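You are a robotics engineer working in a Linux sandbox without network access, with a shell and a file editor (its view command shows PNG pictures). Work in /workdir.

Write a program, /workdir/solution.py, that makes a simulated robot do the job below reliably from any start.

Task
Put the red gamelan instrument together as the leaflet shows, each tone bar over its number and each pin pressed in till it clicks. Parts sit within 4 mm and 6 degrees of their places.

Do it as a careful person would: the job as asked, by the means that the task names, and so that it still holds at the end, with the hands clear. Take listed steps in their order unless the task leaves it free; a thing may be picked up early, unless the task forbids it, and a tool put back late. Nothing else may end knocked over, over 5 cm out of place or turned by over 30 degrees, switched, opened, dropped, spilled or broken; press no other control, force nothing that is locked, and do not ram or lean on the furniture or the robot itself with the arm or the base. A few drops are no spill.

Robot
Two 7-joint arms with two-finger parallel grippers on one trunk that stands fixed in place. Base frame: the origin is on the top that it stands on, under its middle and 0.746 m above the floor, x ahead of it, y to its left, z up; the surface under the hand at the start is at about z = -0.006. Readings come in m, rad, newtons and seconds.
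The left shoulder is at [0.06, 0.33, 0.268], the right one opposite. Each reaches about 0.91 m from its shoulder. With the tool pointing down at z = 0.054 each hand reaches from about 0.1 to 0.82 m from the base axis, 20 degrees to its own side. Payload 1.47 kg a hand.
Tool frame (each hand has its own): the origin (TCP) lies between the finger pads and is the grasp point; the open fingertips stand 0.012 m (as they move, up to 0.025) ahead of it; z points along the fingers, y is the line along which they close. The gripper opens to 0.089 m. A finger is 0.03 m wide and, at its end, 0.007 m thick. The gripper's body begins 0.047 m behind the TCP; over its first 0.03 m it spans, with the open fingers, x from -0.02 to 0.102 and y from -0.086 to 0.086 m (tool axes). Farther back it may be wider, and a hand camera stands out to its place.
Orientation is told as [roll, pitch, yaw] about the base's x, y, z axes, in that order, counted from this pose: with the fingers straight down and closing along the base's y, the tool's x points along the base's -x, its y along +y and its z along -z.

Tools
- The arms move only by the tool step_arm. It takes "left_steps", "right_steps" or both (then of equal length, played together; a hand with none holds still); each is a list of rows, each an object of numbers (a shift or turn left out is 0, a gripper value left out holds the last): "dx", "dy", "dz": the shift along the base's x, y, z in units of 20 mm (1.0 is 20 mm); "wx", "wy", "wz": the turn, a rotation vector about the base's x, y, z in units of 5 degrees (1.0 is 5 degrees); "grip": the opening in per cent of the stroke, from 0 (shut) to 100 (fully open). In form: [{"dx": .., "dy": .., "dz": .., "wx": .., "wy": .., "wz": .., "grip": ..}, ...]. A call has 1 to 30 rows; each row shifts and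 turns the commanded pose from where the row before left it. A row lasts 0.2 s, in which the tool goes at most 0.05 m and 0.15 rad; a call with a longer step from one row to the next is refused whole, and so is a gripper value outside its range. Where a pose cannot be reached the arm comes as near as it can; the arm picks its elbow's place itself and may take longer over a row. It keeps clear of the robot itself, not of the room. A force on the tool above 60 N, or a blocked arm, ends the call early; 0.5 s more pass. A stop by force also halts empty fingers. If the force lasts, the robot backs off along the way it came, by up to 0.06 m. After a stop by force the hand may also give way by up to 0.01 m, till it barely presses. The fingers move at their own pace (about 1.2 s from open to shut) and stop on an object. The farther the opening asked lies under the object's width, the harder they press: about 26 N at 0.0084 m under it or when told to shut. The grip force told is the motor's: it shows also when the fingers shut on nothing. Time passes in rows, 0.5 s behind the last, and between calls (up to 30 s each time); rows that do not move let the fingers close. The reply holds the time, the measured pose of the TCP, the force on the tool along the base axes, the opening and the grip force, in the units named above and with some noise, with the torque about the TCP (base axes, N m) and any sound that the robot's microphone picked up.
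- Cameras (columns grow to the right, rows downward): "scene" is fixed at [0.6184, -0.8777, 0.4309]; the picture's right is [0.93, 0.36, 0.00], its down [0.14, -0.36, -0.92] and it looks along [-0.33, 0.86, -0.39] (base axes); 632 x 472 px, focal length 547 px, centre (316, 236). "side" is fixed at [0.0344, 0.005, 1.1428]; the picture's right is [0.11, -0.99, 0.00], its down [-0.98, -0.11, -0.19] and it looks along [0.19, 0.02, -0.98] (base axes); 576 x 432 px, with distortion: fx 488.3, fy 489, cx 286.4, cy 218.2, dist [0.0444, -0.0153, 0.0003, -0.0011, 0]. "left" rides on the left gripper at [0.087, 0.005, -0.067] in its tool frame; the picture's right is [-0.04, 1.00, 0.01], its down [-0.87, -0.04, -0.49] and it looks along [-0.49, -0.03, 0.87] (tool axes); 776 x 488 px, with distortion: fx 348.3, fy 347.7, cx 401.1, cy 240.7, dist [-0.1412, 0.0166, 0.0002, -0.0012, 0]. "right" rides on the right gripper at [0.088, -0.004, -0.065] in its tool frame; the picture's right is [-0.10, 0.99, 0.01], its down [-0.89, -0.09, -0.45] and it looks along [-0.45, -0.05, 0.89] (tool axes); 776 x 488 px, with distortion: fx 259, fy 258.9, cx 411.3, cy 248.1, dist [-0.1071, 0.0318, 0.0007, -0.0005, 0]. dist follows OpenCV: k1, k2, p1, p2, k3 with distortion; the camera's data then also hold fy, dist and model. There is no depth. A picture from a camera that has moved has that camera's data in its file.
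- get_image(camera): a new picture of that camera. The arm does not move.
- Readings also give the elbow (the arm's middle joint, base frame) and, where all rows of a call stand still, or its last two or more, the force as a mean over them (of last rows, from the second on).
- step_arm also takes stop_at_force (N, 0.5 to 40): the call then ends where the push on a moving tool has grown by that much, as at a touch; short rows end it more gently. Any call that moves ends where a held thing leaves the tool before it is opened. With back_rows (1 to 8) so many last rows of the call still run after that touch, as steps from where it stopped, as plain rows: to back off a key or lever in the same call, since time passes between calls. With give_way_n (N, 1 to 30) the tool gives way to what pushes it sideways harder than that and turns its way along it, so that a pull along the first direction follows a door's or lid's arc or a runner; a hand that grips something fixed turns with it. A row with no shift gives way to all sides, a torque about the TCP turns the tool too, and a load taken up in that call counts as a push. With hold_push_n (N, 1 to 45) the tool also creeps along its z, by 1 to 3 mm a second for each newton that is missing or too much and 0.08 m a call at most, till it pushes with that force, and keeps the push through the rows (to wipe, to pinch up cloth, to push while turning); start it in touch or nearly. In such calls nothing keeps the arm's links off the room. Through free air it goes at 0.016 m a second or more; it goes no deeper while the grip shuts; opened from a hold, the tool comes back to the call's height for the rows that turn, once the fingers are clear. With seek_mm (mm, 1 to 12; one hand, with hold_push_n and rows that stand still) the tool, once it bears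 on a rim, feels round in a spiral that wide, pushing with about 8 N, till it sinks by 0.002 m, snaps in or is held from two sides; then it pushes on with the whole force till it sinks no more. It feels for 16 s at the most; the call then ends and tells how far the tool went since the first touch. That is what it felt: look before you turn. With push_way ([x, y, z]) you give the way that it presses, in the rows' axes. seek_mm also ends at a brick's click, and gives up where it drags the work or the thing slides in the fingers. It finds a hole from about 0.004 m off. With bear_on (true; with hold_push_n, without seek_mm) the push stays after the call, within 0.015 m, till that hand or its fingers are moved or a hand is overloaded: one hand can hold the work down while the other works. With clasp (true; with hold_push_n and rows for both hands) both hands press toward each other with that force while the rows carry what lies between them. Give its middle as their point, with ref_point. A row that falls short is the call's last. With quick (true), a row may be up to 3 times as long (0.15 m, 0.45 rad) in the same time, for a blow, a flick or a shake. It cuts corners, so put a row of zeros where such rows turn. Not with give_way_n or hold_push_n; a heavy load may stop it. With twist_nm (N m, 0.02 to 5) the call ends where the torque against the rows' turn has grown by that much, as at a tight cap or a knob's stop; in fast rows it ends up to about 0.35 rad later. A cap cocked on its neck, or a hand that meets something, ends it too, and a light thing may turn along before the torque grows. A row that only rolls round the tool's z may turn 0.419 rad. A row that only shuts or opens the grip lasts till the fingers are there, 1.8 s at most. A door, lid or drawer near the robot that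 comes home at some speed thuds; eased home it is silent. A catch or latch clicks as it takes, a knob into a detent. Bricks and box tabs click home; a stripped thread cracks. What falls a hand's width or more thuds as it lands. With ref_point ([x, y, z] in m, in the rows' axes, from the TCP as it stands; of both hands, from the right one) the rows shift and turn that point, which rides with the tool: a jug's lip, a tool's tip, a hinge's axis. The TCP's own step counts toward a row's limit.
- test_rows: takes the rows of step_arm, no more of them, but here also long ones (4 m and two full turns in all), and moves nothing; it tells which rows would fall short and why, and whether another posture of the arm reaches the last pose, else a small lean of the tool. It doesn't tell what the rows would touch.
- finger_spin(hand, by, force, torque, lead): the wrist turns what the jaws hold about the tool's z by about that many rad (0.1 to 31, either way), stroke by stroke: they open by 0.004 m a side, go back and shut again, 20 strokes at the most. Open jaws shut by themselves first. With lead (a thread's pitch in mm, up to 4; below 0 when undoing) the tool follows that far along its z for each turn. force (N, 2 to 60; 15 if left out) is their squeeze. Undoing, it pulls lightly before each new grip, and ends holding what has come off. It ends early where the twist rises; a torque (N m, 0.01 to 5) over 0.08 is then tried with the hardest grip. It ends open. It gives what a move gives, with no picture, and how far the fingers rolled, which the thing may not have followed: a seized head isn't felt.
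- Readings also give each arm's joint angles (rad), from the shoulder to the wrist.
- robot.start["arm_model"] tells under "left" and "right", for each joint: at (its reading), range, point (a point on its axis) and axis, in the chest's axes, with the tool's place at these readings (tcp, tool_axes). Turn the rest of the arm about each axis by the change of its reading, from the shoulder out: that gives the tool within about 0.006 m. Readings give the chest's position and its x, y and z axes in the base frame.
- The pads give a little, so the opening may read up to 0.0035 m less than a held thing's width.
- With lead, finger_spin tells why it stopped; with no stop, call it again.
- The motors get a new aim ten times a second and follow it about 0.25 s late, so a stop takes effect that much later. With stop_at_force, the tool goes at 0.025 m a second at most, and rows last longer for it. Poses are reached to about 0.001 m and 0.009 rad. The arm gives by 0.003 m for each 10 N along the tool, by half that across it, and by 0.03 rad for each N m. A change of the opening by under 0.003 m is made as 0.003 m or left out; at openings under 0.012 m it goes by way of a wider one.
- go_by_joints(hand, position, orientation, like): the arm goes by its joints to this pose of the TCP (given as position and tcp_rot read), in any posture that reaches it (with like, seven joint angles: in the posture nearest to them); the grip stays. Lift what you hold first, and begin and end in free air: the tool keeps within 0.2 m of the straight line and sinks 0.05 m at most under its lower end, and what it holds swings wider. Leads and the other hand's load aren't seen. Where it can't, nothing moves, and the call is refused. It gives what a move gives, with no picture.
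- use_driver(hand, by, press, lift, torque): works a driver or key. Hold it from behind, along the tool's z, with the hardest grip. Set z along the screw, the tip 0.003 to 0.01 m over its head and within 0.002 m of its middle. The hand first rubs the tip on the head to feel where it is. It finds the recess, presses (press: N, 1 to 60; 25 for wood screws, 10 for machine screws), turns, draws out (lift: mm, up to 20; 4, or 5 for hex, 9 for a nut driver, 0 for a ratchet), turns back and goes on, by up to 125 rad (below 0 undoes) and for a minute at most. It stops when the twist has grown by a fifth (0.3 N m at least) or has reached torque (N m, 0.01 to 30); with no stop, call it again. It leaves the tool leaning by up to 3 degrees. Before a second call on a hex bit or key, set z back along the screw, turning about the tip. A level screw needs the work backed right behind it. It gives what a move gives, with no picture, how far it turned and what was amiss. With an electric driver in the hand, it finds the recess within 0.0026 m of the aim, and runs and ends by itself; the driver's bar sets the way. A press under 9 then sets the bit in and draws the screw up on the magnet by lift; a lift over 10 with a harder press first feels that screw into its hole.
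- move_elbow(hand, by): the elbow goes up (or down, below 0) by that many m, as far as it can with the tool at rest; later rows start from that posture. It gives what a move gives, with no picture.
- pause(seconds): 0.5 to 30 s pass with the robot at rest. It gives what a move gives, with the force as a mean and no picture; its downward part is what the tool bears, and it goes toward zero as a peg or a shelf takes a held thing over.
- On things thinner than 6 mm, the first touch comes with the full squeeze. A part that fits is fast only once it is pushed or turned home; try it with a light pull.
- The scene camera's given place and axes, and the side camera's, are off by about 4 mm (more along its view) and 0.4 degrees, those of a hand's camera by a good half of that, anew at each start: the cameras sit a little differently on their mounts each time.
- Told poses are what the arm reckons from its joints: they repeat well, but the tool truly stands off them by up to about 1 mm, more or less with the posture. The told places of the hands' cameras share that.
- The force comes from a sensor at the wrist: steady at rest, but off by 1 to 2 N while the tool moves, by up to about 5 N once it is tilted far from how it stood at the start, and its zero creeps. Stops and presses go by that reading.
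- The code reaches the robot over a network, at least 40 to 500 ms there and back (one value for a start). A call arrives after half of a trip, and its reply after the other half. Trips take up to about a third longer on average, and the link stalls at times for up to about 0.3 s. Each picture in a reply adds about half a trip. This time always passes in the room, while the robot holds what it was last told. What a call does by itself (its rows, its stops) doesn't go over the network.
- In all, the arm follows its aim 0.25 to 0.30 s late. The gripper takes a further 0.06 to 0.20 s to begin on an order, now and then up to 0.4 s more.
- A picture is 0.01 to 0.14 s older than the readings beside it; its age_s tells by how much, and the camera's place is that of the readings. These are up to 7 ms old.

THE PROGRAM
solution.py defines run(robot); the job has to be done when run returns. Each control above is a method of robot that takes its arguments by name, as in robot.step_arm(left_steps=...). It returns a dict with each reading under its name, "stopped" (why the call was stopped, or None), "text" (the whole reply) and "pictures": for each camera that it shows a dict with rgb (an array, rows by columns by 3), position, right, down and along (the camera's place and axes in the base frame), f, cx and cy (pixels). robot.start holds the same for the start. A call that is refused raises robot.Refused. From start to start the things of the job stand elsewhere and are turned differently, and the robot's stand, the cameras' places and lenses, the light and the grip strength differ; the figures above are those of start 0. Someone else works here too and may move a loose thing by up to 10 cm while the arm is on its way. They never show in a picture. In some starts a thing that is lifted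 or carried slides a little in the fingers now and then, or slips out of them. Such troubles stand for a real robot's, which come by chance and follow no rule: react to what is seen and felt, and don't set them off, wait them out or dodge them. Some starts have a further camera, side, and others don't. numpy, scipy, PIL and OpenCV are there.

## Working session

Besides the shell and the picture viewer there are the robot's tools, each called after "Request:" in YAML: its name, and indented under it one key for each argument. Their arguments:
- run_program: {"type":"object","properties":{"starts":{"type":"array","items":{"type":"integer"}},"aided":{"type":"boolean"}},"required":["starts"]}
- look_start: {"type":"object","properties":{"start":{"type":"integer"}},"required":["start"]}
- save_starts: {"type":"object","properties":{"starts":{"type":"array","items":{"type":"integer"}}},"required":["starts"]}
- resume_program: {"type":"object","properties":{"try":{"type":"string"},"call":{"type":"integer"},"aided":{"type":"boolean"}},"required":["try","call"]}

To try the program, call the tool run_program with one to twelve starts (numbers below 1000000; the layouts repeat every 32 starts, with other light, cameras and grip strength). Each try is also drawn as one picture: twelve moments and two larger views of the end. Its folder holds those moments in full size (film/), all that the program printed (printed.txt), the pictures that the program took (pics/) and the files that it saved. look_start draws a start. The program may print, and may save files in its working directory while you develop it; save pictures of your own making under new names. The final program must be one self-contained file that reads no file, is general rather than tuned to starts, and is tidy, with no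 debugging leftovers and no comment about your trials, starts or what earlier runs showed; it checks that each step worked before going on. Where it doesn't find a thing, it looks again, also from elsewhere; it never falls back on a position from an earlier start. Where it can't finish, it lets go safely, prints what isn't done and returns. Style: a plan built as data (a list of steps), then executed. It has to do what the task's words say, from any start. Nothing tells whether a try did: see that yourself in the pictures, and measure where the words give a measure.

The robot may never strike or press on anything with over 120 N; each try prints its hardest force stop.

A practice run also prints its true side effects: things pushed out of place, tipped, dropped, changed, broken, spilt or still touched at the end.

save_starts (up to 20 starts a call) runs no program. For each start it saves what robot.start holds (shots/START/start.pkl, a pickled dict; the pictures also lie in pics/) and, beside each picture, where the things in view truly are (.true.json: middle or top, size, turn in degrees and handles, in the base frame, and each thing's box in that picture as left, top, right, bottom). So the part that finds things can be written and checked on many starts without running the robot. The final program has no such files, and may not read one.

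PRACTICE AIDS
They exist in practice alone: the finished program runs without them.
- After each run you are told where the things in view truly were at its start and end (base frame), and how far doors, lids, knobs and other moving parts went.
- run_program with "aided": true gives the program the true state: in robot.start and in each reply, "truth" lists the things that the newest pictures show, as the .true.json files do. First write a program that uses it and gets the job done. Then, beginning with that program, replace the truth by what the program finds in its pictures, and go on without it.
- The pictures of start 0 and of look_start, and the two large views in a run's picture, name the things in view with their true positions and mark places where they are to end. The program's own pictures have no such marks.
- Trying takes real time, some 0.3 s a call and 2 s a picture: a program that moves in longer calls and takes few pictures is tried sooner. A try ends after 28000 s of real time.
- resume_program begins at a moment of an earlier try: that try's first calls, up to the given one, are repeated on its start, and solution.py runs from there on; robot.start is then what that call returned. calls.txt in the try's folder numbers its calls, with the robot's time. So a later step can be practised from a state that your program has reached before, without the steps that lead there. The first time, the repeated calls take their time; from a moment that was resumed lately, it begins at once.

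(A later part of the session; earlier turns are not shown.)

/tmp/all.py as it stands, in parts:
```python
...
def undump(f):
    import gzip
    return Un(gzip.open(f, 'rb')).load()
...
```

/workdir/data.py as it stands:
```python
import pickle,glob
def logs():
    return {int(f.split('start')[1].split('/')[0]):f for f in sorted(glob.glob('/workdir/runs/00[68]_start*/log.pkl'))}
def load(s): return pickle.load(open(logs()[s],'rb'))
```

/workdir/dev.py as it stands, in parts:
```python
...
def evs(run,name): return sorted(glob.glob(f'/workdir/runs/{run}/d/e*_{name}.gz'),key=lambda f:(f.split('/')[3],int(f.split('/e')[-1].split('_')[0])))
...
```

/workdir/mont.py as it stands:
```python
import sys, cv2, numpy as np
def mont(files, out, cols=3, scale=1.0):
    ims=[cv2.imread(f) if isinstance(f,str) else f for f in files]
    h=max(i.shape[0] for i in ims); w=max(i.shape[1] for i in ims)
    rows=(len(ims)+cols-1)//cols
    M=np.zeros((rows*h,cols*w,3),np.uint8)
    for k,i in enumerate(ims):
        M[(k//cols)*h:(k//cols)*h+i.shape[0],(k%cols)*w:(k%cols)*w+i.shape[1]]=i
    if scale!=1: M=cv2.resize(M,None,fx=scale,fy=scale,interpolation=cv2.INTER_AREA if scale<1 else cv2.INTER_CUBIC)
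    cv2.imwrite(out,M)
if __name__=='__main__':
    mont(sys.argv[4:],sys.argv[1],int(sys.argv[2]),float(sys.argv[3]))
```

```bash
cd /workdir && cat src/70_stock.py src/80_planner.py
```

```text
# --------------------------------------------------------------------------
# Keeping track of the parts
# --------------------------------------------------------------------------

TILES = np.array([(-0.17, 0.14, 0), (-0.15, 0.42, 0), (0.17, 0.42, 0), (0.13, 0.14, 0)])
SIDE = {"left": np.array([1, 1, 1]), "right": np.array([1, -1, 1])}


class Stock:
    """Where the parts were last seen, and the looking that keeps this up to date."""

    def __init__(self, body, room):
        self.body, self.room = body, room
        self.loose, self.overviews = [], []

    def measure_room(self):
        """Finds the furniture and the trough, and takes pictures of the whole table."""
        body, room, views = self.body, self.room, []
        for hand in HANDS:
            views += body.sweep([hand], (0.31, 0.08, 0) * SIDE[hand] + self.jitter(0.02), [(0, 0.04, 0.5) * SIDE[hand]])
        room.find_trough(views)
        views.append(body.look("scene"))
        room.find_furniture(views)
        for hand in HANDS[::-1]:
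            x, y, z = room.trough[:3, 3]
            q, _ = body.arms[hand].solve(pose(TOOL_DOWN, [(x, np.clip(0.05 * SIDE[hand][1], y - 0.12, y + 0.12), z + 0.15)]))
            for q[0, 6] in np.copysign(1.9, body.joints(hand)[6]) * np.array([1, 0, -1]):
                body.travel(hand, q)
                views.append(body.look(hand))
            views += self.scan(TILES * SIDE[hand])
        room.calibrate(views)
        room.find_furniture(views)
        self.overviews = views[3:]
        for view in self.overviews:
            view.block(room.screens)

    def jitter(self, size):
        return self.body.random.uniform(-size, size, 3) * [1, 1, 0]

    def scan(self, tiles, height=0.38):
        """Pictures from above of these places, which are told from the trough's middle."""
        views = []
        for tile in tiles:
            with suppress(NoWay):
                views += self.body.sweep(HANDS, np.append(self.room.trough[:2, 3], self.room.table_z) + tile, [height * EZ])
        return views

    def take_stock(self, kind, views, tries, centre=np.zeros(3), radius=FAR):
        """Brings what is known of this kind's family within the radius in line with the views."""
        def wanted(points):
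            return (norm((points - centre)[..., :2]) < radius) & self.room.on_table(points)

        earlier = [part for part in self.loose if part.kind in kind.family and wanted(part.centre)]
        earlier = {part: near for part in earlier if (near := best_views(views, part.points, kind.view_count))}
        self.loose = [part for part in self.loose if part not in earlier]
        others = [Part(part.kind, part.frame) for part in self.loose + self.room.seated if part.kind in kind.family]
        again = [part.kind.polish(near, part.frame[None]) for part, near in earlier.items()]
        fresh = kind.family[len(kind.family) // 2].find(views, self.room.table_z, wanted, tries, others, again)
        self.loose += fresh
        return fresh

    def views_round(self, part):
        """Close pictures of the part from three sides; for a pin they go along the gaps between the things."""
        along, back = part.frame[:3, 1], self.room.trough[:3, 1]
        across = unit(np.cross(along, EZ) if abs(along[2]) < 0.7 else part.frame[:3, 2] * [1, 1, 0])
        across = self.room.trough[:3, 0] if isinstance(part.kind, Pin) else across
        outward = back * np.sign(back @ (part.centre - self.room.trough[:3, 3]))
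        offsets = -part.kind.view_spread * across, 0.03 * outward, part.kind.view_spread * across
        return self.body.sweep(HANDS, part.centre, [offset + 0.265 * EZ + self.jitter(0.01) for offset in offsets])

    def seek(self, kind, reluctance):
        """Looks till parts of this kind show clearly: where they were, round there, then all over the table."""
        sure, phantoms = kind.sure, [np.full(3, FAR)]
        for _ in range(40):
            leads = [part for part in self.loose
                     if part.kind is kind and (part.score > sure or norm((phantoms - part.centre)[:, :2]).min() > 0.04)]
            if not leads:
                if sure < kind.enough + 0.03:
                    break
                tiles = np.concatenate([TILES * SIDE[hand] for hand in HANDS])
                self.take_stock(kind, self.scan([tile + self.jitter(0.1) for tile in tiles for _ in range(2)], 0.3), 30)
                sure, phantoms = sure - 0.06, phantoms[:1]
                continue
            lead = min(leads, key=lambda part: reluctance(part) - 10 * min(part.score, sure))
            phantoms.append(lead.centre)
            with suppress(NoWay):
                views = self.views_round(lead)
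                clear = [part for part in self.take_stock(kind, views, 4, lead.centre, 0.07) if part.kind is kind and part.score > sure]
                if clear:
                    return clear, views
                if lead.score > sure:
                    self.take_stock(kind, views, 12, lead.centre, 0.2)
            if lead in self.loose:
                self.loose.remove(lead)
        raise Setback(f"no {kind.name} is in sight")

    def sits(self, step, views):
        """Whether the views show the step's part in its seat."""
        self.room.follow_trough(views)
        return step.kind.sits(views, self.room.place(step.seat))

    def inspect(self, step):
        """The same, from new pictures all round the seat; a trough that has been moved is found again."""
        views = self.views_round(Part(step.kind, self.room.place(step.seat)))
        with suppress(Setback):
            return self.sits(step, views)
        self.room.follow_trough(self.scan(box([0], (-0.12, 0, 0.12), [0]), 0.45), 0.13)
        return self.sits(step, self.views_round(Part(step.kind, self.room.place(step.seat))))

    def elbow_room(self, points):
        """How far the bare table top reaches round each of the points."""
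        steps = np.arange(-0.9, 0.9, 0.005)
        cells = box(steps, steps, [self.room.table_z]).reshape(len(steps), len(steps), 3)
        bare = np.any([view.sees(cells) & (view.colour(cells) @ (GREEN - RED) > 0.15) for view in self.overviews], 0)
        bare = ndimage.binary_closing(bare) & self.room.on_table(cells, 0.03)
        for part in self.loose:
            bare[tuple(np.searchsorted(steps[:-1], part.points[:, :2].T - 0.0025))] = False
        return ndimage.map_coordinates(0.005 * ndimage.distance_transform_edt(bare), (points[..., :2].T + 0.9) / 0.005, order=1).T


# --------------------------------------------------------------------------
# Choosing grasps and postures. Costs of NEVER or more rule an option out.
# --------------------------------------------------------------------------

NEVER, STANDOFF, LEAST_OPENING = 1000.0, 0.05, 0.0125
Way = namedtuple("Way", "cost hand grasp opening postures")
Goal = namedtuple("Goal", "cost tool postures")
Meeting = namedtuple("Meeting", "cost grasp postures")


def backed(tools, by):
    return tools @ pose(at=-by * EZ)


def lean(tools):
    return np.arccos(np.clip(-tools[..., 2, 2], -1, 1))


def eased(width, margin=0.004):
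    """The opening that leaves a margin on each side of this width."""
    return np.clip(width + 2 * margin, LEAST_OPENING, STROKE)


def cheapest(options, default=None):
    return min(options, key=lambda option: option[0], default=default)


def hands_gap(*grasps):
    """The gap between two hands, each given by its pose and by the width that it grips."""
    hands = [(tool, eased(width, 0.006)) for tool, width in grasps]
    gap = ball_gap(*(place_balls(tool, hand_balls(opening)[6:]) for tool, opening in hands))
    for (tool, opening), (other, other_opening) in itertools.permutations(hands):
        points = carry(inv(other) @ tool, hand_points(np.array([opening]))[0])
        gap = min(gap, *(Solid(corners).distance(points).min() for corners in hand_boxes(other_opening, 0)))
    return gap


class Planner:
    def __init__(self, body, room, stock):
        self.body, self.room, self.stock = body, room, stock
        self.misses, self.rests = [], []

    def crowding(self, tools, openings, part=None, clutter=None):
        """The cost of how near the hand comes to the table and to all things but the part."""
        points = carry(tools, hand_points(openings))
        middle, far = tools[:, :3, 3].mean(0), np.full((1, 3), FAR)

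        def distance_to(parts):
            cloud = np.concatenate([far] + [other.points for other in parts if other is not part])
            return np.minimum(KDTree(cloud).query(points, distance_upper_bound=0.02)[0].min(1) - MM, FAR)

        arms = self.body.arms.values()
        solids = [solid for solid in self.room.fixtures + sum((arm.foot for arm in arms), []) if solid.distance(middle) < 0.14]
        balls = [ball for ball in np.concatenate([MAST] + [arm.column for arm in arms]) if norm(ball[:3] - middle) < 0.16]
        fixed = np.min([distance_to(self.room.seated)] + [solid.distance(points).min(1) for solid in solids]
                       + [norm(points - ball[:3]).min(1) - ball[3] for ball in balls], 0)
        loose = distance_to(self.stock.loose)
        unsure = clutter.distance(points).min(1) if clutter else FAR
        floor = points[..., 2].min(1) - self.room.table_z
        return (NEVER * ((fixed < -MM) | (floor < 0.3 * MM)) + 4 * np.exp(-np.maximum(fixed, -MM) / 0.002)
                + 5 * np.exp(-loose / 0.0015) + 1.5 * np.exp(-np.maximum(unsure, -0.006) / 0.003))

    def descents(self, hand, tools, standoffs, load=None):
        """Postures for coming down by way of the standoffs to the tool poses, and their costs."""
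        postures, good = self.body.reach(hand, [self.body.hover(standoffs, load), standoffs, tools], low=True)
        return postures, NEVER * ~good + 0.1 * self.body.effort(hand, postures) + 1.5 * lean(tools)

    def landing(self, hand, kind, tool_in_part, width, seat):
        """The best way for a hand that holds a part like this to bring it down on the seat."""
        tools = seat @ kind.spins @ tool_in_part
        tools = tools[lean(tools) <= max(lean(tools).min(), 0.6)]
        postures, costs = self.descents(hand, tools, shifted(tools, STANDOFF * EZ), Part(kind, inv(tool_in_part)))
        costs = costs + self.crowding(tools, np.full(len(tools), eased(width)))
        costs = costs + isinstance(kind, Pin) * np.abs(tools[:, :3, 0] @ self.room.trough[:3, 0])
        return Goal(costs.min(), tools[costs.argmin()], postures[costs.argmin()])

    def fittings(self, hand, kind, seat, square_to=EX):
        """The grasps, closing square to that line, with which the hand gets a part to the seat; each with its landing."""
        grasps = kind.grasps[kind.grasps["use"] == FIT]
        askew = np.abs(grasps["tool"][:, :3, 1] @ square_to)
        for grasp in sorted(grasps[askew < askew.min() + 0.01], key=lambda grasp: grasp["cost"]):
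            goal = self.landing(hand, kind, grasp["tool"], grasp["width"], seat)
            if goal.cost < NEVER:
                yield grasp, goal

    def meeting(self, giver, kind, tool_in_part, width, seat):
        """The grasp with which the other hand takes the part over, and both hands' postures for that."""
        body, taker = self.body, OTHER[giver]
        fittings = ((grasp, goal) for grasp, goal in self.fittings(taker, kind, seat, tool_in_part[:3, 1])
                    if hands_gap((tool_in_part, width), (grasp["tool"], grasp["width"])) > MM)
        places = box((0.3, 0.38), (-0.1, 0, 0.1), self.room.table_z + np.array([0.185, 0.22, 0.28]))
        turns, options = pose(Rotation.random(4000, body.random).as_matrix()), [(NEVER, Meeting(NEVER, None, None))]
        for grasp, goal in itertools.islice(fittings, 2):
            holds = {giver: tool_in_part, taker: grasp["tool"]}
            ease = sum((turns @ hold)[:, :3, 2] @ ((0.15, -0.6, -0.8) * SIDE[hand]) for hand, hold in holds.items())
            frames = shifted(top_few(turns, ease, 30)[:, None], places).reshape(-1, 4, 4)
            costs, postures = np.linspace(0, 0.5, len(frames)) + 10 * frames[:, 2, 3] + goal.cost, {}
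            for hand, hold in holds.items():
                postures[hand], good = body.reach(hand, [backed(frames @ hold, STANDOFF), frames @ hold])
                costs += NEVER * ~good + 0.3 * body.effort(hand, postures[hand]) + 3 * (postures[hand][..., 5].min(1) < -0.2)
            for hand in holds:
                links, other = body.bulk(hand, postures[hand][:, 1])[:, :13], body.bulk(OTHER[hand], postures[OTHER[hand]][:, 1])
                costs += NEVER * (ball_gap(links, other) < 0.02)
            postures = {hand: q[costs.argmin()] for hand, q in postures.items()}
            options.append((costs.min(), Meeting(grasp["cost"] + goal.cost, grasp, postures)))
        return cheapest(options)[1]

    def pickups(self, part, use, clutter):
        """The ways to pick the part up for that use, the best first."""
        grasps = part.kind.grasps[part.kind.grasps["use"] == use]
        grasps = np.repeat(grasps[lean(part.frame @ grasps["tool"]) < 0.8], 2)
        tools, snug = part.frame @ grasps["tool"], np.arange(len(grasps)) % 2
        openings = eased(grasps["width"], np.where(snug, 0.003, 0.006))
        costs, ways = grasps["cost"] + 0.4 * snug, []
        for miss in self.misses:
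            turned = np.minimum(angle_between(tools, miss), angle_between(tools, miss @ HALF_TURN))
            costs += 2.5 * np.exp(-(norm(tools[:, :3, 3] - miss[:3, 3]) / 0.015) ** 2 - (turned / 0.4) ** 2)
        for batch in np.array_split(np.argsort(costs + 1.5 * lean(tools)), len(costs) // 400 + 1):
            bound = min([way.cost + 5 * (use == FIT) + 0.5 for way in ways], default=NEVER)
            if len(batch) and costs[batch].min() < bound:
                costs[batch] += self.crowding(tools[batch], openings[batch], part, clutter)
            batch = batch[costs[batch] < bound]
            for hand in HANDS if len(batch) else []:
                postures, extra = self.descents(hand, tools[batch], backed(tools[batch], STANDOFF))
                ways += [Way(costs[k] + more, hand, grasps[k], openings[k], q) for k, more, q in zip(batch, extra, postures) if more < NEVER]
        return sorted(ways, key=lambda way: way.cost)

    def choose(self, part, seat, clutter):
        """The best way to pick the part up so that it gets to the seat, or at least to a better place."""
        best, uses = Way(NEVER, *[None] * 4), [(FIT, 0, 120), (PASS, 0.5, 6)] * (seat is not None)
        for use, trouble, tries in [*uses, (SHIFT, part.kind.shift_cost + 3 * len(self.rests), 1)]:
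            patience = dict.fromkeys(HANDS, tries)
            for way in self.pickups(part, use, clutter) if trouble < best.cost else []:
                cost, hold = way.cost + trouble, (way.hand, part.kind, way.grasp["tool"], way.grasp["width"], seat)
                if cost < best.cost and patience[way.hand] > 0:
                    onward = 0 if use == SHIFT else (self.landing if use == FIT else self.meeting)(*hold).cost
                    patience[way.hand] -= 1 if onward >= NEVER else 6
                    if onward < NEVER:
                        best = cheapest([best, way._replace(cost=cost + min(onward, 4))])
        return best

    def resting_place(self, hand, load, attitude):
        """Where to set a load down, with the tool in that attitude: on the bare table, in reach of both hands."""
        tips = hand_points(np.array([self.body.opening(hand)]))[0]
        lowest = carry(pose(attitude), np.concatenate([load.points, tips]))[:, 2].min()
        tools = level_poses(np.arange(0.1, 0.7, 0.02), np.arange(-0.7, 0.7, 0.025), self.room.table_z - lowest, range(0, 360, 20))
        tools = tools @ pose(attitude)
        footprint = np.concatenate([load.points[::len(load.points) // 30], box((-0.02, 0.02), (-0.035, 0, 0.035), [0.02])])
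        room = self.stock.elbow_room(carry(tools, footprint)).min(1)
        spans = np.array([norm(tools[:, :2, 3] - arm.shoulder[:2]) for arm in self.body.arms.values()])
        costs = 0.08 / (room + MM) + 2 * spans.max(0) + np.minimum(60 * np.maximum(np.abs(spans - 0.46) - 0.21, 0), 4).sum(0)
        costs += NEVER * ((room < 0.004) | (np.abs(spans[HANDS.index(hand)] - 0.46) > 0.26))
        for shunned in [MAST[5], *self.rests]:
            costs += 3 * np.exp(-(norm(tools[:, :2, 3] - shunned[:2]) / 0.1) ** 2)
        best = np.argsort(costs)[np.unique(np.geomspace(200, 8000, 1500).astype(int)) - 200]
        postures, extra = self.descents(hand, tools[best], shifted(tools[best], STANDOFF * EZ), load)
        costs = costs[best] + extra
        return Goal(costs.min(), tools[best][costs.argmin()], postures[costs.argmin()])
```

```bash
cd /workdir && cat ed.py build.py && sed -n 1,200p tap.py && cat exp/why.py && ls runs | tail -8
```

```text
def sub(p,a,b,n=1):
    p='/workdir/'+p if p.endswith('.py') else __import__('glob').glob(f'/workdir/src/*{p}.py')[0]; s=open(p).read()
    assert s.count(a)>=1,('missing',a); assert n==0 or s.count(a)==n,('count',s.count(a),a); open(p,'w').write(s.replace(a,b))
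def span(p,a,b,new):
    p=__import__('glob').glob(f'/workdir/src/*{p}.py')[0]; s=open(p).read(); i=s.index(a); j=s.index(b,i+1) if b else len(s); open(p,'w').write(s[:i]+new+s[j:])
"""python3 build.py [final] [key=value ...]   (dev options: until=sim s, resume=checkpoint, code=file)"""
import glob,sys,os
src=''.join(open(f).read() for f in sorted(glob.glob('/workdir/src/*.py')))
if 'final' not in sys.argv:
    opt=dict(a.split('=',1) for a in sys.argv[1:])
    if 'until' in opt: opt['until']=float(opt['until'])
    if 'code' in opt: opt['code']=open(opt['code']).read()
    if 'resume' in opt: opt['resume']=os.path.abspath(opt['resume'])
    src+=f'\nOPT = {opt!r}\n'+open('/workdir/tap.py').read()
compile(src,'solution.py','exec'); open('/workdir/solution.py','w').write(src); print(len(src.splitlines()),'lines')

# ======================= development tap (never in the final file) =======================
import pickle, time, os, sys, io, traceback, types
np.set_printoptions(precision=1, suppress=True, linewidth=200)
G = globals(); D = types.SimpleNamespace(n=0, t=0, log=None, job=None, plan=None, ev=0, truth=None, t0=time.time())
def say(*a):
    if D.log: print(f"[{D.n} {D.t:.0f}s]", *a, file=D.log, flush=True)
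    else: print(*a)
class Pk(pickle.Pickler):
    def persistent_id(self, o):
        if isinstance(o, View): return ('view', o.path, o.frame.tolist(), getattr(o, 'gains', None), o.depth.astype(np.float16).tobytes())
        if isinstance(o, Kind): return ('kind', o.name, float(o.scale))
        if isinstance(o, Tap): return ('robot',)
        if isinstance(o, Step): return ('step', o.task, float(o.kind.scale))
        if isinstance(o, (Way, Goal, Step, Meeting)): return ('tuple', type(o).__name__, tuple(o))
        if isinstance(o, type) and G.get(o.__name__) is o and o.__name__ in OWN: return ('class', o.__name__)
OWN = 'Part Room Body Stock Planner Job Arm Solid Clutter'.split()
KINDS, VIEWS = {}, {}
def plan_of(scale):
    if scale not in KINDS: KINDS[scale] = _build_plan(scale)
    return KINDS[scale]
_build_plan = build_plan
def build_plan(scale): return plan_of(float(scale))
class Un(pickle.Unpickler):
    def persistent_load(self, p):
        if p[0] == 'view':
            if p[1] not in VIEWS:
                cam, pic = pickle.load(open(p[1], 'rb')); pic['rgb'] = cv2.imdecode(pic['rgb'], 1)
                v = View.__new__(View); _view_init(v, cam, pic, [], MAST[:1]); v.path = p[1]; v.raw = pic['rgb']
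                v.correct(inv(v.frame) @ np.array(p[2]), np.ones(3) if p[3] is None else p[3])
                v.depth = np.frombuffer(p[4], np.float16).astype(float).reshape(v.depth.shape); VIEWS[p[1]] = v
            return VIEWS[p[1]]
        if p[0] == 'kind': return next(s.kind for s in plan_of(p[2]) if s.kind.name == p[1])
        if p[0] == 'step': return next(s for s in plan_of(p[2]) if s.task == p[1])
        if p[0] == 'tuple': return G[p[1]](*p[2]) if len(p[2]) == len(G[p[1]]._fields) else p[2]
        return G[p[1]] if p[0] == 'class' else None
def dump(o, f):
    import gzip
    with gzip.open(f, 'wb', 1) as h: Pk(h).dump(o)
def undump(f):
    import gzip
    return Un(gzip.open(f, 'rb')).load()
_view_init, _correct = View.__init__, View.correct
def view_init(self, camera, picture, solids, balls):
    _view_init(self, camera, picture, solids, balls)
    if D.log:
        self.path = f'{D.dir}/v{D.n}.pkl'; pickle.dump((camera, dict(picture, rgb=cv2.imencode('.png', picture['rgb'], [cv2.IMWRITE_PNG_COMPRESSION, 1])[1])), open(f'd/v{D.n}.pkl', 'wb'))
def correct(self, fix, gains): self.gains = np.array(gains).tolist(); _correct(self, fix, gains)
View.__init__, View.correct = view_init, correct
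class Halt(BaseException): pass
class Tap:
    def __init__(s, robot): s.robot, s.start, s.Refused = robot, robot.start, robot.Refused
    def __getattr__(s, name):
        def f(**k):
            D.n += 1
            try: r = getattr(s.robot, name)(**k)
            except s.Refused as e: say('REFUSED', name, k, e); raise
            if r.get('truth'): D.truth = r['truth']
            if name == 'get_image':
                for h, load in (D.job.body.loads.items() if hasattr(D.job, 'stock') and r.get('truth') else []):
                    if load and h == k['camera']:
                        T = D.job.body.tool(h); mid = {'pin': (0, -17, 0), 'scroll': (-12.5, 25, 0)}.get(load.kind.name, (0, 0, 0)); c = carry(T @ load.frame, np.array(mid) * MM * load.kind.scale)
                        t = min(r['truth'], key=lambda t: norm(t['centre'] - c))
                        if norm(t['centre'] - c) < 0.05: say('   . HELD', load.kind.name, (t['centre'] - c) @ T[:3, :3] * 1e3, 'tilt', t.get('tilt'))
                return r
            D.t = r['time']; h = k.get('hand') or ('left' if 'left_steps' in k else 'right')
            extra = {a: b for a, b in r.items() if not a.startswith(('left', 'right', 'chest', 'head')) and a not in ('time', 'text', 'pictures', 'truth') and b}
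            rows = k.get(h + '_steps', [])
            d = np.sum([[w.get(a, 0) * 20 for a in ('dx', 'dy', 'dz')] for w in rows], 0) if rows else ''
            say('   .', h[0], name[:2], d, *[f'{a[:9]}={b}' for a, b in k.items() if np.isscalar(b) and a != 'hand'], 'p', np.array(r[h + '_position']) * 1e3, 'F', np.array(r[h + '_contact_force']),
                f"w {r[h + '_gripper_width'] * 1e3:.1f}", *['TOUCH' if 'as much as was asked' in str(b) else f'{a}: {b}' for a, b in extra.items() if not a.startswith(('stopped ', 'stops so'))])
            if extra: print(D.n, r['text'], file=open('texts.txt', 'a'))
            if D.t > OPT.get('until', 1e9): raise Halt
            return r
        return f
def tw(f): return np.r_[f[:3, 3] * 1e3, np.degrees(Rotation.from_matrix(f[:3, :3]).as_rotvec())]
def show(o):
    if isinstance(o, Part): return f'<{o.kind.name} {o.centre * 1e3} {o.score:.2f}>'
    if isinstance(o, Way): return f'Way({o.cost:.1f} {o.hand} ' + (f"use {o.grasp['use']} c {o.grasp['cost']:.1f} w {o.grasp['width'] * 1e3:.0f} o {o.opening * 1e3:.0f})" if o.hand else ')')
    if isinstance(o, Goal): return f'Goal({o.cost:.1f} lean {np.degrees(lean(o.tool)):.0f})'
    if isinstance(o, Step): return o.task
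    if isinstance(o, Kind): return o.name
    if isinstance(o, (list, tuple)): return ' '.join(filter(None, map(show, o)))
    if isinstance(o, (str, bool, np.bool_)): return str(o)
    if isinstance(o, float): return f'{o:.4g}'
    return ''
def watch(cls, name, save=False, before=None, after=None):
    if not hasattr(cls, name): return
    inner = getattr(cls, name)
    def f(self, *a, **k):
        tag = ''
        if save and D.log: D.ev += 1; tag = f'e{D.ev}'; dump(dict(job=D.job, args=a, n=D.n, truth=D.truth), f'd/{tag}_{name}.gz')
        pre = before(self, *a) if before else None; t = time.process_time(); A = show(a)
        if name in ('carry_out', 'pick_up', 'hand_over', 'insert', 'press', 'set_down'): say('>>', name, tag, A)
        try: r = inner(self, *a, **k)
        except Setback as e: say('!!', name, tag, e); raise
        if name not in ('carry_out', 'pick_up', 'hand_over', 'insert', 'press', 'set_down'):
            say(name, tag, A, '->', after(self, pre, r, *a) if after else show(r), f'({time.process_time() - t:.1f}s)')
        return r
    setattr(cls, name, f)
def install():
    for n in ('carry_out', 'pick_up', 'hand_over', 'insert', 'set_down'): watch(Job, n, True)
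    watch(Job, 'press'); watch(Stock, 'take_stock', True); watch(Planner, 'choose', True); watch(Stock, 'sits', True); watch(Kind, 'seen_near', False, None, lambda s, p, r, v, f: None if r is None else tw(inv(f) @ r))
    watch(Job, 'measure_load', True, lambda s, h, *a: s.body.loads[h].frame, lambda s, p, r, h, *a: f'{tw(pose(at=-0.018 * EZ) @ s.body.loads[h].frame @ inv(p) @ pose(at=0.018 * EZ))}')
    watch(Room, 'follow_trough', False, lambda s, *a: s.trough, lambda s, p, r, *a: tw(inv(p) @ s.trough))
_run, _job_init = run, Job.__init__
def job_init(self, robot): D.job = self; _job_init(self, robot)
Job.__init__ = job_init
def run(robot):
    os.makedirs('d', exist_ok=True); D.log = open('log.txt', 'w'); D.dir = '/workdir/runs/' + os.path.basename(os.getcwd()) + '/d'; install(); tap = Tap(robot)
    say(os.getcwd())
    try:
        if OPT.get('resume'):
            c = undump(OPT['resume']); job = D.job = c['job']; job.body.robot = tap; job.__dict__.setdefault('begun', set()); D.n = c['n']
            job.body.call('pause', seconds=0.5)
            if OPT.get('code'): exec(OPT["code"], dict(G, job=job, c=c, plan=build_plan(job.room.scale), robot=tap))
            else: job.attempts[c['args'][0].task] -= 1; job.execute(build_plan(job.room.scale))
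        else:
            if OPT.get('only'):
                ex = Job.execute; Job.execute = lambda s, plan: ex(s, [plan[int(k)] for k in OPT['only'].split(',')])
            _run(tap)
    except Halt: print('halted')
    except Exception: traceback.print_exc(file=D.log); D.log.flush(); print(traceback.format_exc()[-600:]); dump(dict(job=D.job, n=D.n), 'd/crash.gz')
    import resource
    print(f'real {time.time() - D.t0:.0f} cpu {time.process_time():.0f} sim {D.t:.0f} calls {D.n} MB {resource.getrusage(0).ru_maxrss // 1000}')
# why.py run:e(choose) ... : re-plan with current code; map of clutter with planned fingers
from dev import *
ims=[]
def breakdown(job,part,way,cl):
    T=(part.frame@way.grasp['tool'])[None]; P=carry(T,hand_points(np.array([way.opening])))[0]; room=job.room
    d=lambda parts:min([KDTree(o.points).query(P)[0].min()-MM for o in parts if o is not part]+[1])
    return f"seated {d(room.seated)*1e3:.1f} fix {min(s.distance(P).min() for s in room.fixtures)*1e3:.1f} foot {min(s.distance(P).min() for a in job.body.arms.values() for s in a.foot)*1e3:.1f} loose {d(job.stock.loose)*1e3:.1f} clut {cl.distance(P).min()*1e3:.1f} floor {(P[:,2].min()-room.table_z)*1e3:.1f} lean {np.degrees(lean(T))[0]:.0f}"
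for a in sys.argv[1:]:
    r,e=a.split(':') if ':' in a else (r,a); c=ev(r,e); job=c['job']; part,seat,cl=c['args'][:3]; room=job.room
    if not os.environ.get('MISS'): job.planner.misses=[]; job.planner.rests=[]
    cl=Clutter(room,part,part.views,job.stock.overviews); t=time.time(); way=job.planner.choose(part,seat,cl); print(a,show(part),'->',show(way),f'{time.time()-t:.1f}s')
    for use in (FIT,PASS,SHIFT):
        for w in job.planner.pickups(part,use,cl)[:1]: print('    ',show(w),breakdown(job,part,w,cl))
    H=(cl.field<0).sum(2)*2.5; im=cv2.applyColorMap(np.clip(H*4,0,255).astype(np.uint8),cv2.COLORMAP_VIRIDIS); im=cv2.resize(im,None,fx=8,fy=8,interpolation=0)
    px=lambda P:(((P-cl.origin)[:,1::-1]/cl.CELL+.5)*8).astype(int)
    for p in px(part.points): cv2.circle(im,tuple(p),1,(255,0,255),-1)
    for o in job.stock.loose:
        if o is not part:
            for p in px(o.points): cv2.circle(im,tuple(p),1,(255,255,255) if o.score>o.kind.sure else (120,120,120),-1)
    for s in room.fixtures[1:5]+sum((x.foot for x in job.body.arms.values()),[]): cv2.polylines(im,[cv2.convexHull(px(s.corners))],True,(0,0,255),2)
    if way.hand:
        P=carry(part.frame@way.grasp['tool'],hand_points(np.array([way.opening]))[0]); P=P[P[:,2]<P[:,2].min()+0.015]
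        for p in px(P): cv2.circle(im,tuple(p),2,(0,160,255),-1)
    for v in part.views[:2]:
        x=over(v,[part],4)
        if way.hand:
            for p in (v.project(P)+.5)*4: cv2.circle(x,tuple(p.astype(int)),1,(0,255,255),-1)
        x=crop(v,x,part.centre,0.075,4,330); cv2.putText(x,a,(4,14),0,0.5,(0,255,255)); ims.append(x)
    ims.append(cv2.resize(im[::-1,::-1][144:-144,144:-144],(330,330),interpolation=cv2.INTER_AREA))
mont(ims,'v/a.png',3)
016_start26
016_start30
017_start15
018_start0
018_start12
018_start14
018_start24
019_start12
```

```bash
cd /workdir && cat dev.py exp/pinhard.py lg evl py
```

```text
import glob,pickle,sys,time
from data import *
from mont import mont
_src=''.join(open(f).read() for f in sorted(glob.glob('/workdir/src/*.py')))+'\nOPT = {}\n'+open('/workdir/tap.py').read()
open('/tmp/all.py','w').write(_src); exec(compile(_src,'/tmp/all.py','exec'))
def ev(run,n): return undump(glob.glob(f'/workdir/runs/{run}/d/e{n}_*')[0])
def evs(run,name): return sorted(glob.glob(f'/workdir/runs/{run}/d/e*_{name}.gz'),key=lambda f:(f.split('/')[3],int(f.split('/e')[-1].split('_')[0])))
np.set_printoptions(precision=3,suppress=True,linewidth=170)
def tool_of(st,h): return pose(Rotation.from_euler('xyz',st[h+'_tcp_rot']).as_matrix()@TOOL_DOWN,st[h+'_position'])
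def views_of(s):
    L=load(s); st0=pickle.load(open(f'/workdir/shots/{s}/start.pkl','rb')); arms={h:Arm(h,st0) for h in HANDS}; out=[]
    for p in L:
        st=p['state']; h=p['cam']; o=OTHER[h]
        balls=np.concatenate([MAST]+[a.column for a in arms.values()]+[arms[k].link_balls(np.array([st[k+'_joint angles']]))[0] for k in HANDS]+[place_balls(tool_of(st,o),hand_balls(0.089))])
        v=View(h,p,[Solid(carry(tool_of(st,h),b)) for b in hand_boxes(st[h+'_gripper_width'],0.003)],balls); v.tag=p['tag']; v.raw=p['rgb']; v.state=st; out.append(v)
    import tru
    return out,tru.truth(s)
def draw(v,segs,scale=2,col=(255,255,255),im=None):
    if im is None: im=cv2.resize(np.ascontiguousarray(v.rgb[...,::-1].astype(np.uint8)),None,fx=scale,fy=scale,interpolation=cv2.INTER_CUBIC)
    P=((v.project(segs)+0.5)*scale-0.5)*16
    for (a,b),ok in zip(P.astype(int),v.sees(segs.mean(1))):
        if ok and a.min()>0 and b.min()>0: cv2.line(im,tuple(a),tuple(((a+b)//2)),col,1,cv2.LINE_AA,4)
    return im
def crop(v,im,p,r,scale=2,out=None):
    c=v.project(np.asarray(p))*scale; r=int(r/norm(p-v.eye)*v.focal[0]*scale)
    c=cv2.getRectSubPix(im,(2*r,2*r),tuple(np.clip(c,0,np.array(im.shape[1::-1])-1).astype(float)))
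    return c if out is None else cv2.resize(c,(out,out),interpolation=cv2.INTER_CUBIC if out>2*r else cv2.INTER_AREA)
def quick_cal(V,t):
    sc=t['size'][0]/0.49; yaw=np.radians(t['yaw'])
    F=pose(turn(EZ,yaw),[*t['centre'][:2],t['foot_top_z'][0]+0.0555*sc])@pose(at=[0,0.025*sc,0])
    def model(p,v):
        k=5+6*HANDS.index(v.camera)
        return carry(v.frame@inv(nudge(p[k:k+6]))@inv(v.frame)@F@pose(turn(EZ,p[3])*(sc+p[4]),p[:3]),TROUGH.segments)
    m=[2*MM,2*MM,3*MM,.005,.005,.005]
    p,q=fit_edges(V,model,TROUGH.paint.tint,[.01,.01,.01,.03,.002]+m+m,[8,6,4,3,2,2])
    for v in V: k=5+6*HANDS.index(v.camera); v.frame=v.frame@nudge(p[k:k+6])
    return F@pose(turn(EZ,p[3]),p[:3]),sc+p[4]
def plane(v,F,sc,xr,yr,res,step=None):
    xs=np.arange(xr[0],xr[1],res); ys=np.arange(yr[1],yr[0],-res)
    X=carry(F,np.stack([*np.meshgrid(xs,ys),np.zeros((len(ys),len(xs)))],-1)*MM*sc); uv=v.project(X).astype(np.float32)
    im=cv2.remap(np.ascontiguousarray(v.raw[...,::-1]),uv[...,0],uv[...,1],cv2.INTER_CUBIC)
    if step:
        for x in np.arange(np.ceil(xr[0]/step)*step,xr[1],step):
            c=int(round((x-xr[0])/res)); im[::5,min(c,im.shape[1]-1)]=255; cv2.putText(im,f'{x:.0f}',(c,10),0,0.35,(0,255,255),1)
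        for y in np.arange(np.ceil(yr[0]/step)*step,yr[1],step):
            r=int(round((yr[1]-y)/res)); im[min(r,im.shape[0]-1),::5]=255; cv2.putText(im,f'{y:.0f}',(0,r),0,0.35,(0,255,255),1)
    return im
import os
def prepared(s):
    f=f'/tmp/prep{s}.pkl'
    if os.path.exists(f):
        D,tr,F,sc=pickle.load(open(f,'rb')); V=[]
        for d in D:
            v=View.__new__(View); v.__dict__.update(d); v.rgb=cv2.GaussianBlur(v.raw.astype(np.float32),(0,0),0.6); v.log=np.log(v.rgb+12); V.append(v)
        return V,tr,F,sc
    import tru
    V,tr=views_of(s); room=Room(); O=[v for v in V if v.tag=='over']; room.find_trough(O); room.find_furniture(O,[Arm(h,tru.start(s)) for h in HANDS])
    for v in V: v.block(room.screens)
    room.calibrate(V); F,sc=room.trough,room.scale
    pickle.dump(([{k:x for k,x in v.__dict__.items() if k not in('rgb','log')} for v in V],tr,F,sc),open(f,'wb')); return V,tr,F,sc
def pic(run,n):
    return cv2.imdecode(pickle.load(open(f'/workdir/runs/{run}/d/v{n}.pkl','rb'))[1]['rgb'],1)[...,::-1].copy()
def over(v,parts,scale=1,im=None,col=(255,0,255)):
    for p in parts: im=draw(v,p.kind.shape.edges(p.frame,v.eye),scale,col,im)
    return im
def raw_view(run,n,job):
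    cam,p=pickle.load(open(f'/workdir/runs/{run}/d/v{n}.pkl','rb')); p['rgb']=cv2.imdecode(p['rgb'],1); v=View(cam,p,[],MAST[:1]); v.raw=p['rgb']
    if cam in job.room.camera_fixes: v.correct(*job.room.camera_fixes[cam])
    return v
from dev import *
np.set_printoptions(precision=2); ims=[]
def pieces(sh,v,f,width=0.002):
    seg=sh.edges(f,v.eye); ends=v.project(seg); mid=ends.mean(1); al=ends[:,1]-ends[:,0]; zoom=v.focal[0]/norm(f[:3,3]-v.eye); o=unit(al)[:,::-1]*[-1,1]*zoom
    ins=pick(v.log,mid-o*np.minimum(width,sh.depth)[:,None]); con=((ins-pick(v.log,mid+o*width))*sh.paint.tint).sum(-1)
    return np.tanh(con)@sh.members,sh.paint.suits(ins)@sh.members,v.sees(seg[:,0])@sh.members,((ins@Paint.MEASURES).T@sh.members)[:,[0,2,4]].T.ravel()
for r,e,c0,ax in (('018_start24',147,(451,124,21),(0,0,1)),('018_start12',188,(460,-152,23),(0,0,1)),('018_start0',231,(394,93,69),(0.1,.85,-.5)),('018_start12',96,(262,128,75),(.3,0,1)),('018_start0',172,(111,73,17),(.6,.07,-.8))):
    c=ev(r,e); kind,views=c['args'][:2]; ax=unit(ax); f=pose(axes(ax,EX+.1*EY)[:,[1,2,0]],np.array(c0)*MM+ax*0.017*kind.scale)
    p=kind.polish(views,np.array([f]*6)); print(r,show(p),p.frame[:3,1])
    for v in views: print('    ',*pieces(kind.shape,v,p.frame)); ims.append(crop(v,over(v,[p],6),p.centre,0.033,6,260))
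mont(ims,'v/a.png',6)
#!/bin/bash
# lg run from to : log lines by call number
awk -v a=$2 -v b=$3 '{n=substr($1,2)+0; if(n>=a&&n<=b) print}' runs/$1/log.txt | sed "s/{'stopped': .stopped in row \([0-9]*\) ([a-z]* hand): the force on the tool changed.*tool got./STOP\1/; s/   \. / /; s/\[ */[/g; s/  */ /g; s/stop_at_f/sf/" | cut -c1-${4:-170}
#!/bin/bash
# evl run from to [width]: events only
awk -v a=$2 -v b=$3 '{n=substr($1,2)+0; if(n>=a&&n<=b) print}' runs/$1/log.txt | grep -v '   \. [lr] ' | grep -v 'follow_trough  ->\|>> pick_up' | sed "s/\[ */[/g; s/  */ /g; s/tone bar/b/g; s/\([0-9]\{2,\}\)\.[0-9]*\([] ]\)/\1\2/g; s/ ([0-9.]*s)//" | cut -c1-${4:-150}
#!/bin/bash
PYTHONPATH=/workdir:$PYTHONPATH OMP_NUM_THREADS=1 OPENBLAS_NUM_THREADS=1 exec python3 "$@"
```

```bash
cd /workdir && cat > /tmp/a.py <<'E'
from dev import *
for r in ('018_start0','018_start12','018_start14','018_start24','016_start26','016_start30','017_start15'):
    f=evs(r,'carry_out')
    if not f: continue
    c=undump(f[0]); L=c['job'].stock.loose
    print(r,{n:[round(float(p.score),2) for p in L if p.kind.name.startswith(n)] for n in ('tone','pin','scroll','mallet')})
E
./py /tmp/a.py
```

```text
018_start0 {'tone': [0.91, 0.91, 0.91, 0.91, 0.9, 0.89, 0.89], 'pin': [0.85, 0.85, 0.82, 0.74, 0.67, 0.66, 0.59, 0.47, 0.41, 0.41, 0.4, 0.36], 'scroll': [0.68, 0.54], 'mallet': [0.54]}
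018_start12 {'tone': [0.9, 0.89, 0.88, 0.88, 0.87, 0.84, 0.84], 'pin': [0.95, 0.94, 0.92, 0.91, 0.91, 0.9, 0.88, 0.55, 0.49, 0.46, 0.45, 0.44, 0.44, 0.42, 0.42, 0.4], 'scroll': [0.76, 0.73], 'mallet': [0.71]}
018_start14 {'tone': [0.88, 0.87, 0.86, 0.84, 0.81, 0.78, 0.73], 'pin': [0.9, 0.87, 0.84, 0.84, 0.74, 0.73, 0.64, 0.46, 0.45, 0.42, 0.4, 0.37, 0.36, 0.36], 'scroll': [0.83, 0.45], 'mallet': [0.58]}
018_start24 {'tone': [0.88, 0.88, 0.87, 0.87, 0.86, 0.86, 0.8], 'pin': [0.93, 0.88, 0.86, 0.85, 0.79, 0.73, 0.49, 0.45, 0.41, 0.4, 0.39, 0.39, 0.38, 0.37, 0.37], 'scroll': [0.71, 0.5], 'mallet': [0.57]}
016_start26 {'tone': [0.88, 0.87, 0.87, 0.86, 0.85, 0.84, 0.83], 'pin': [0.92, 0.84, 0.77, 0.77, 0.64, 0.45, 0.4], 'scroll': [0.68, 0.57], 'mallet': [0.69]}
016_start30 {'tone': [0.92, 0.89, 0.89, 0.87, 0.86, 0.82, 0.73], 'pin': [0.94, 0.93, 0.9, 0.89, 0.84, 0.84, 0.83, 0.54, 0.53, 0.51, 0.47, 0.46, 0.43, 0.4, 0.4, 0.39], 'scroll': [0.57, 0.51], 'mallet': [0.49]}
```

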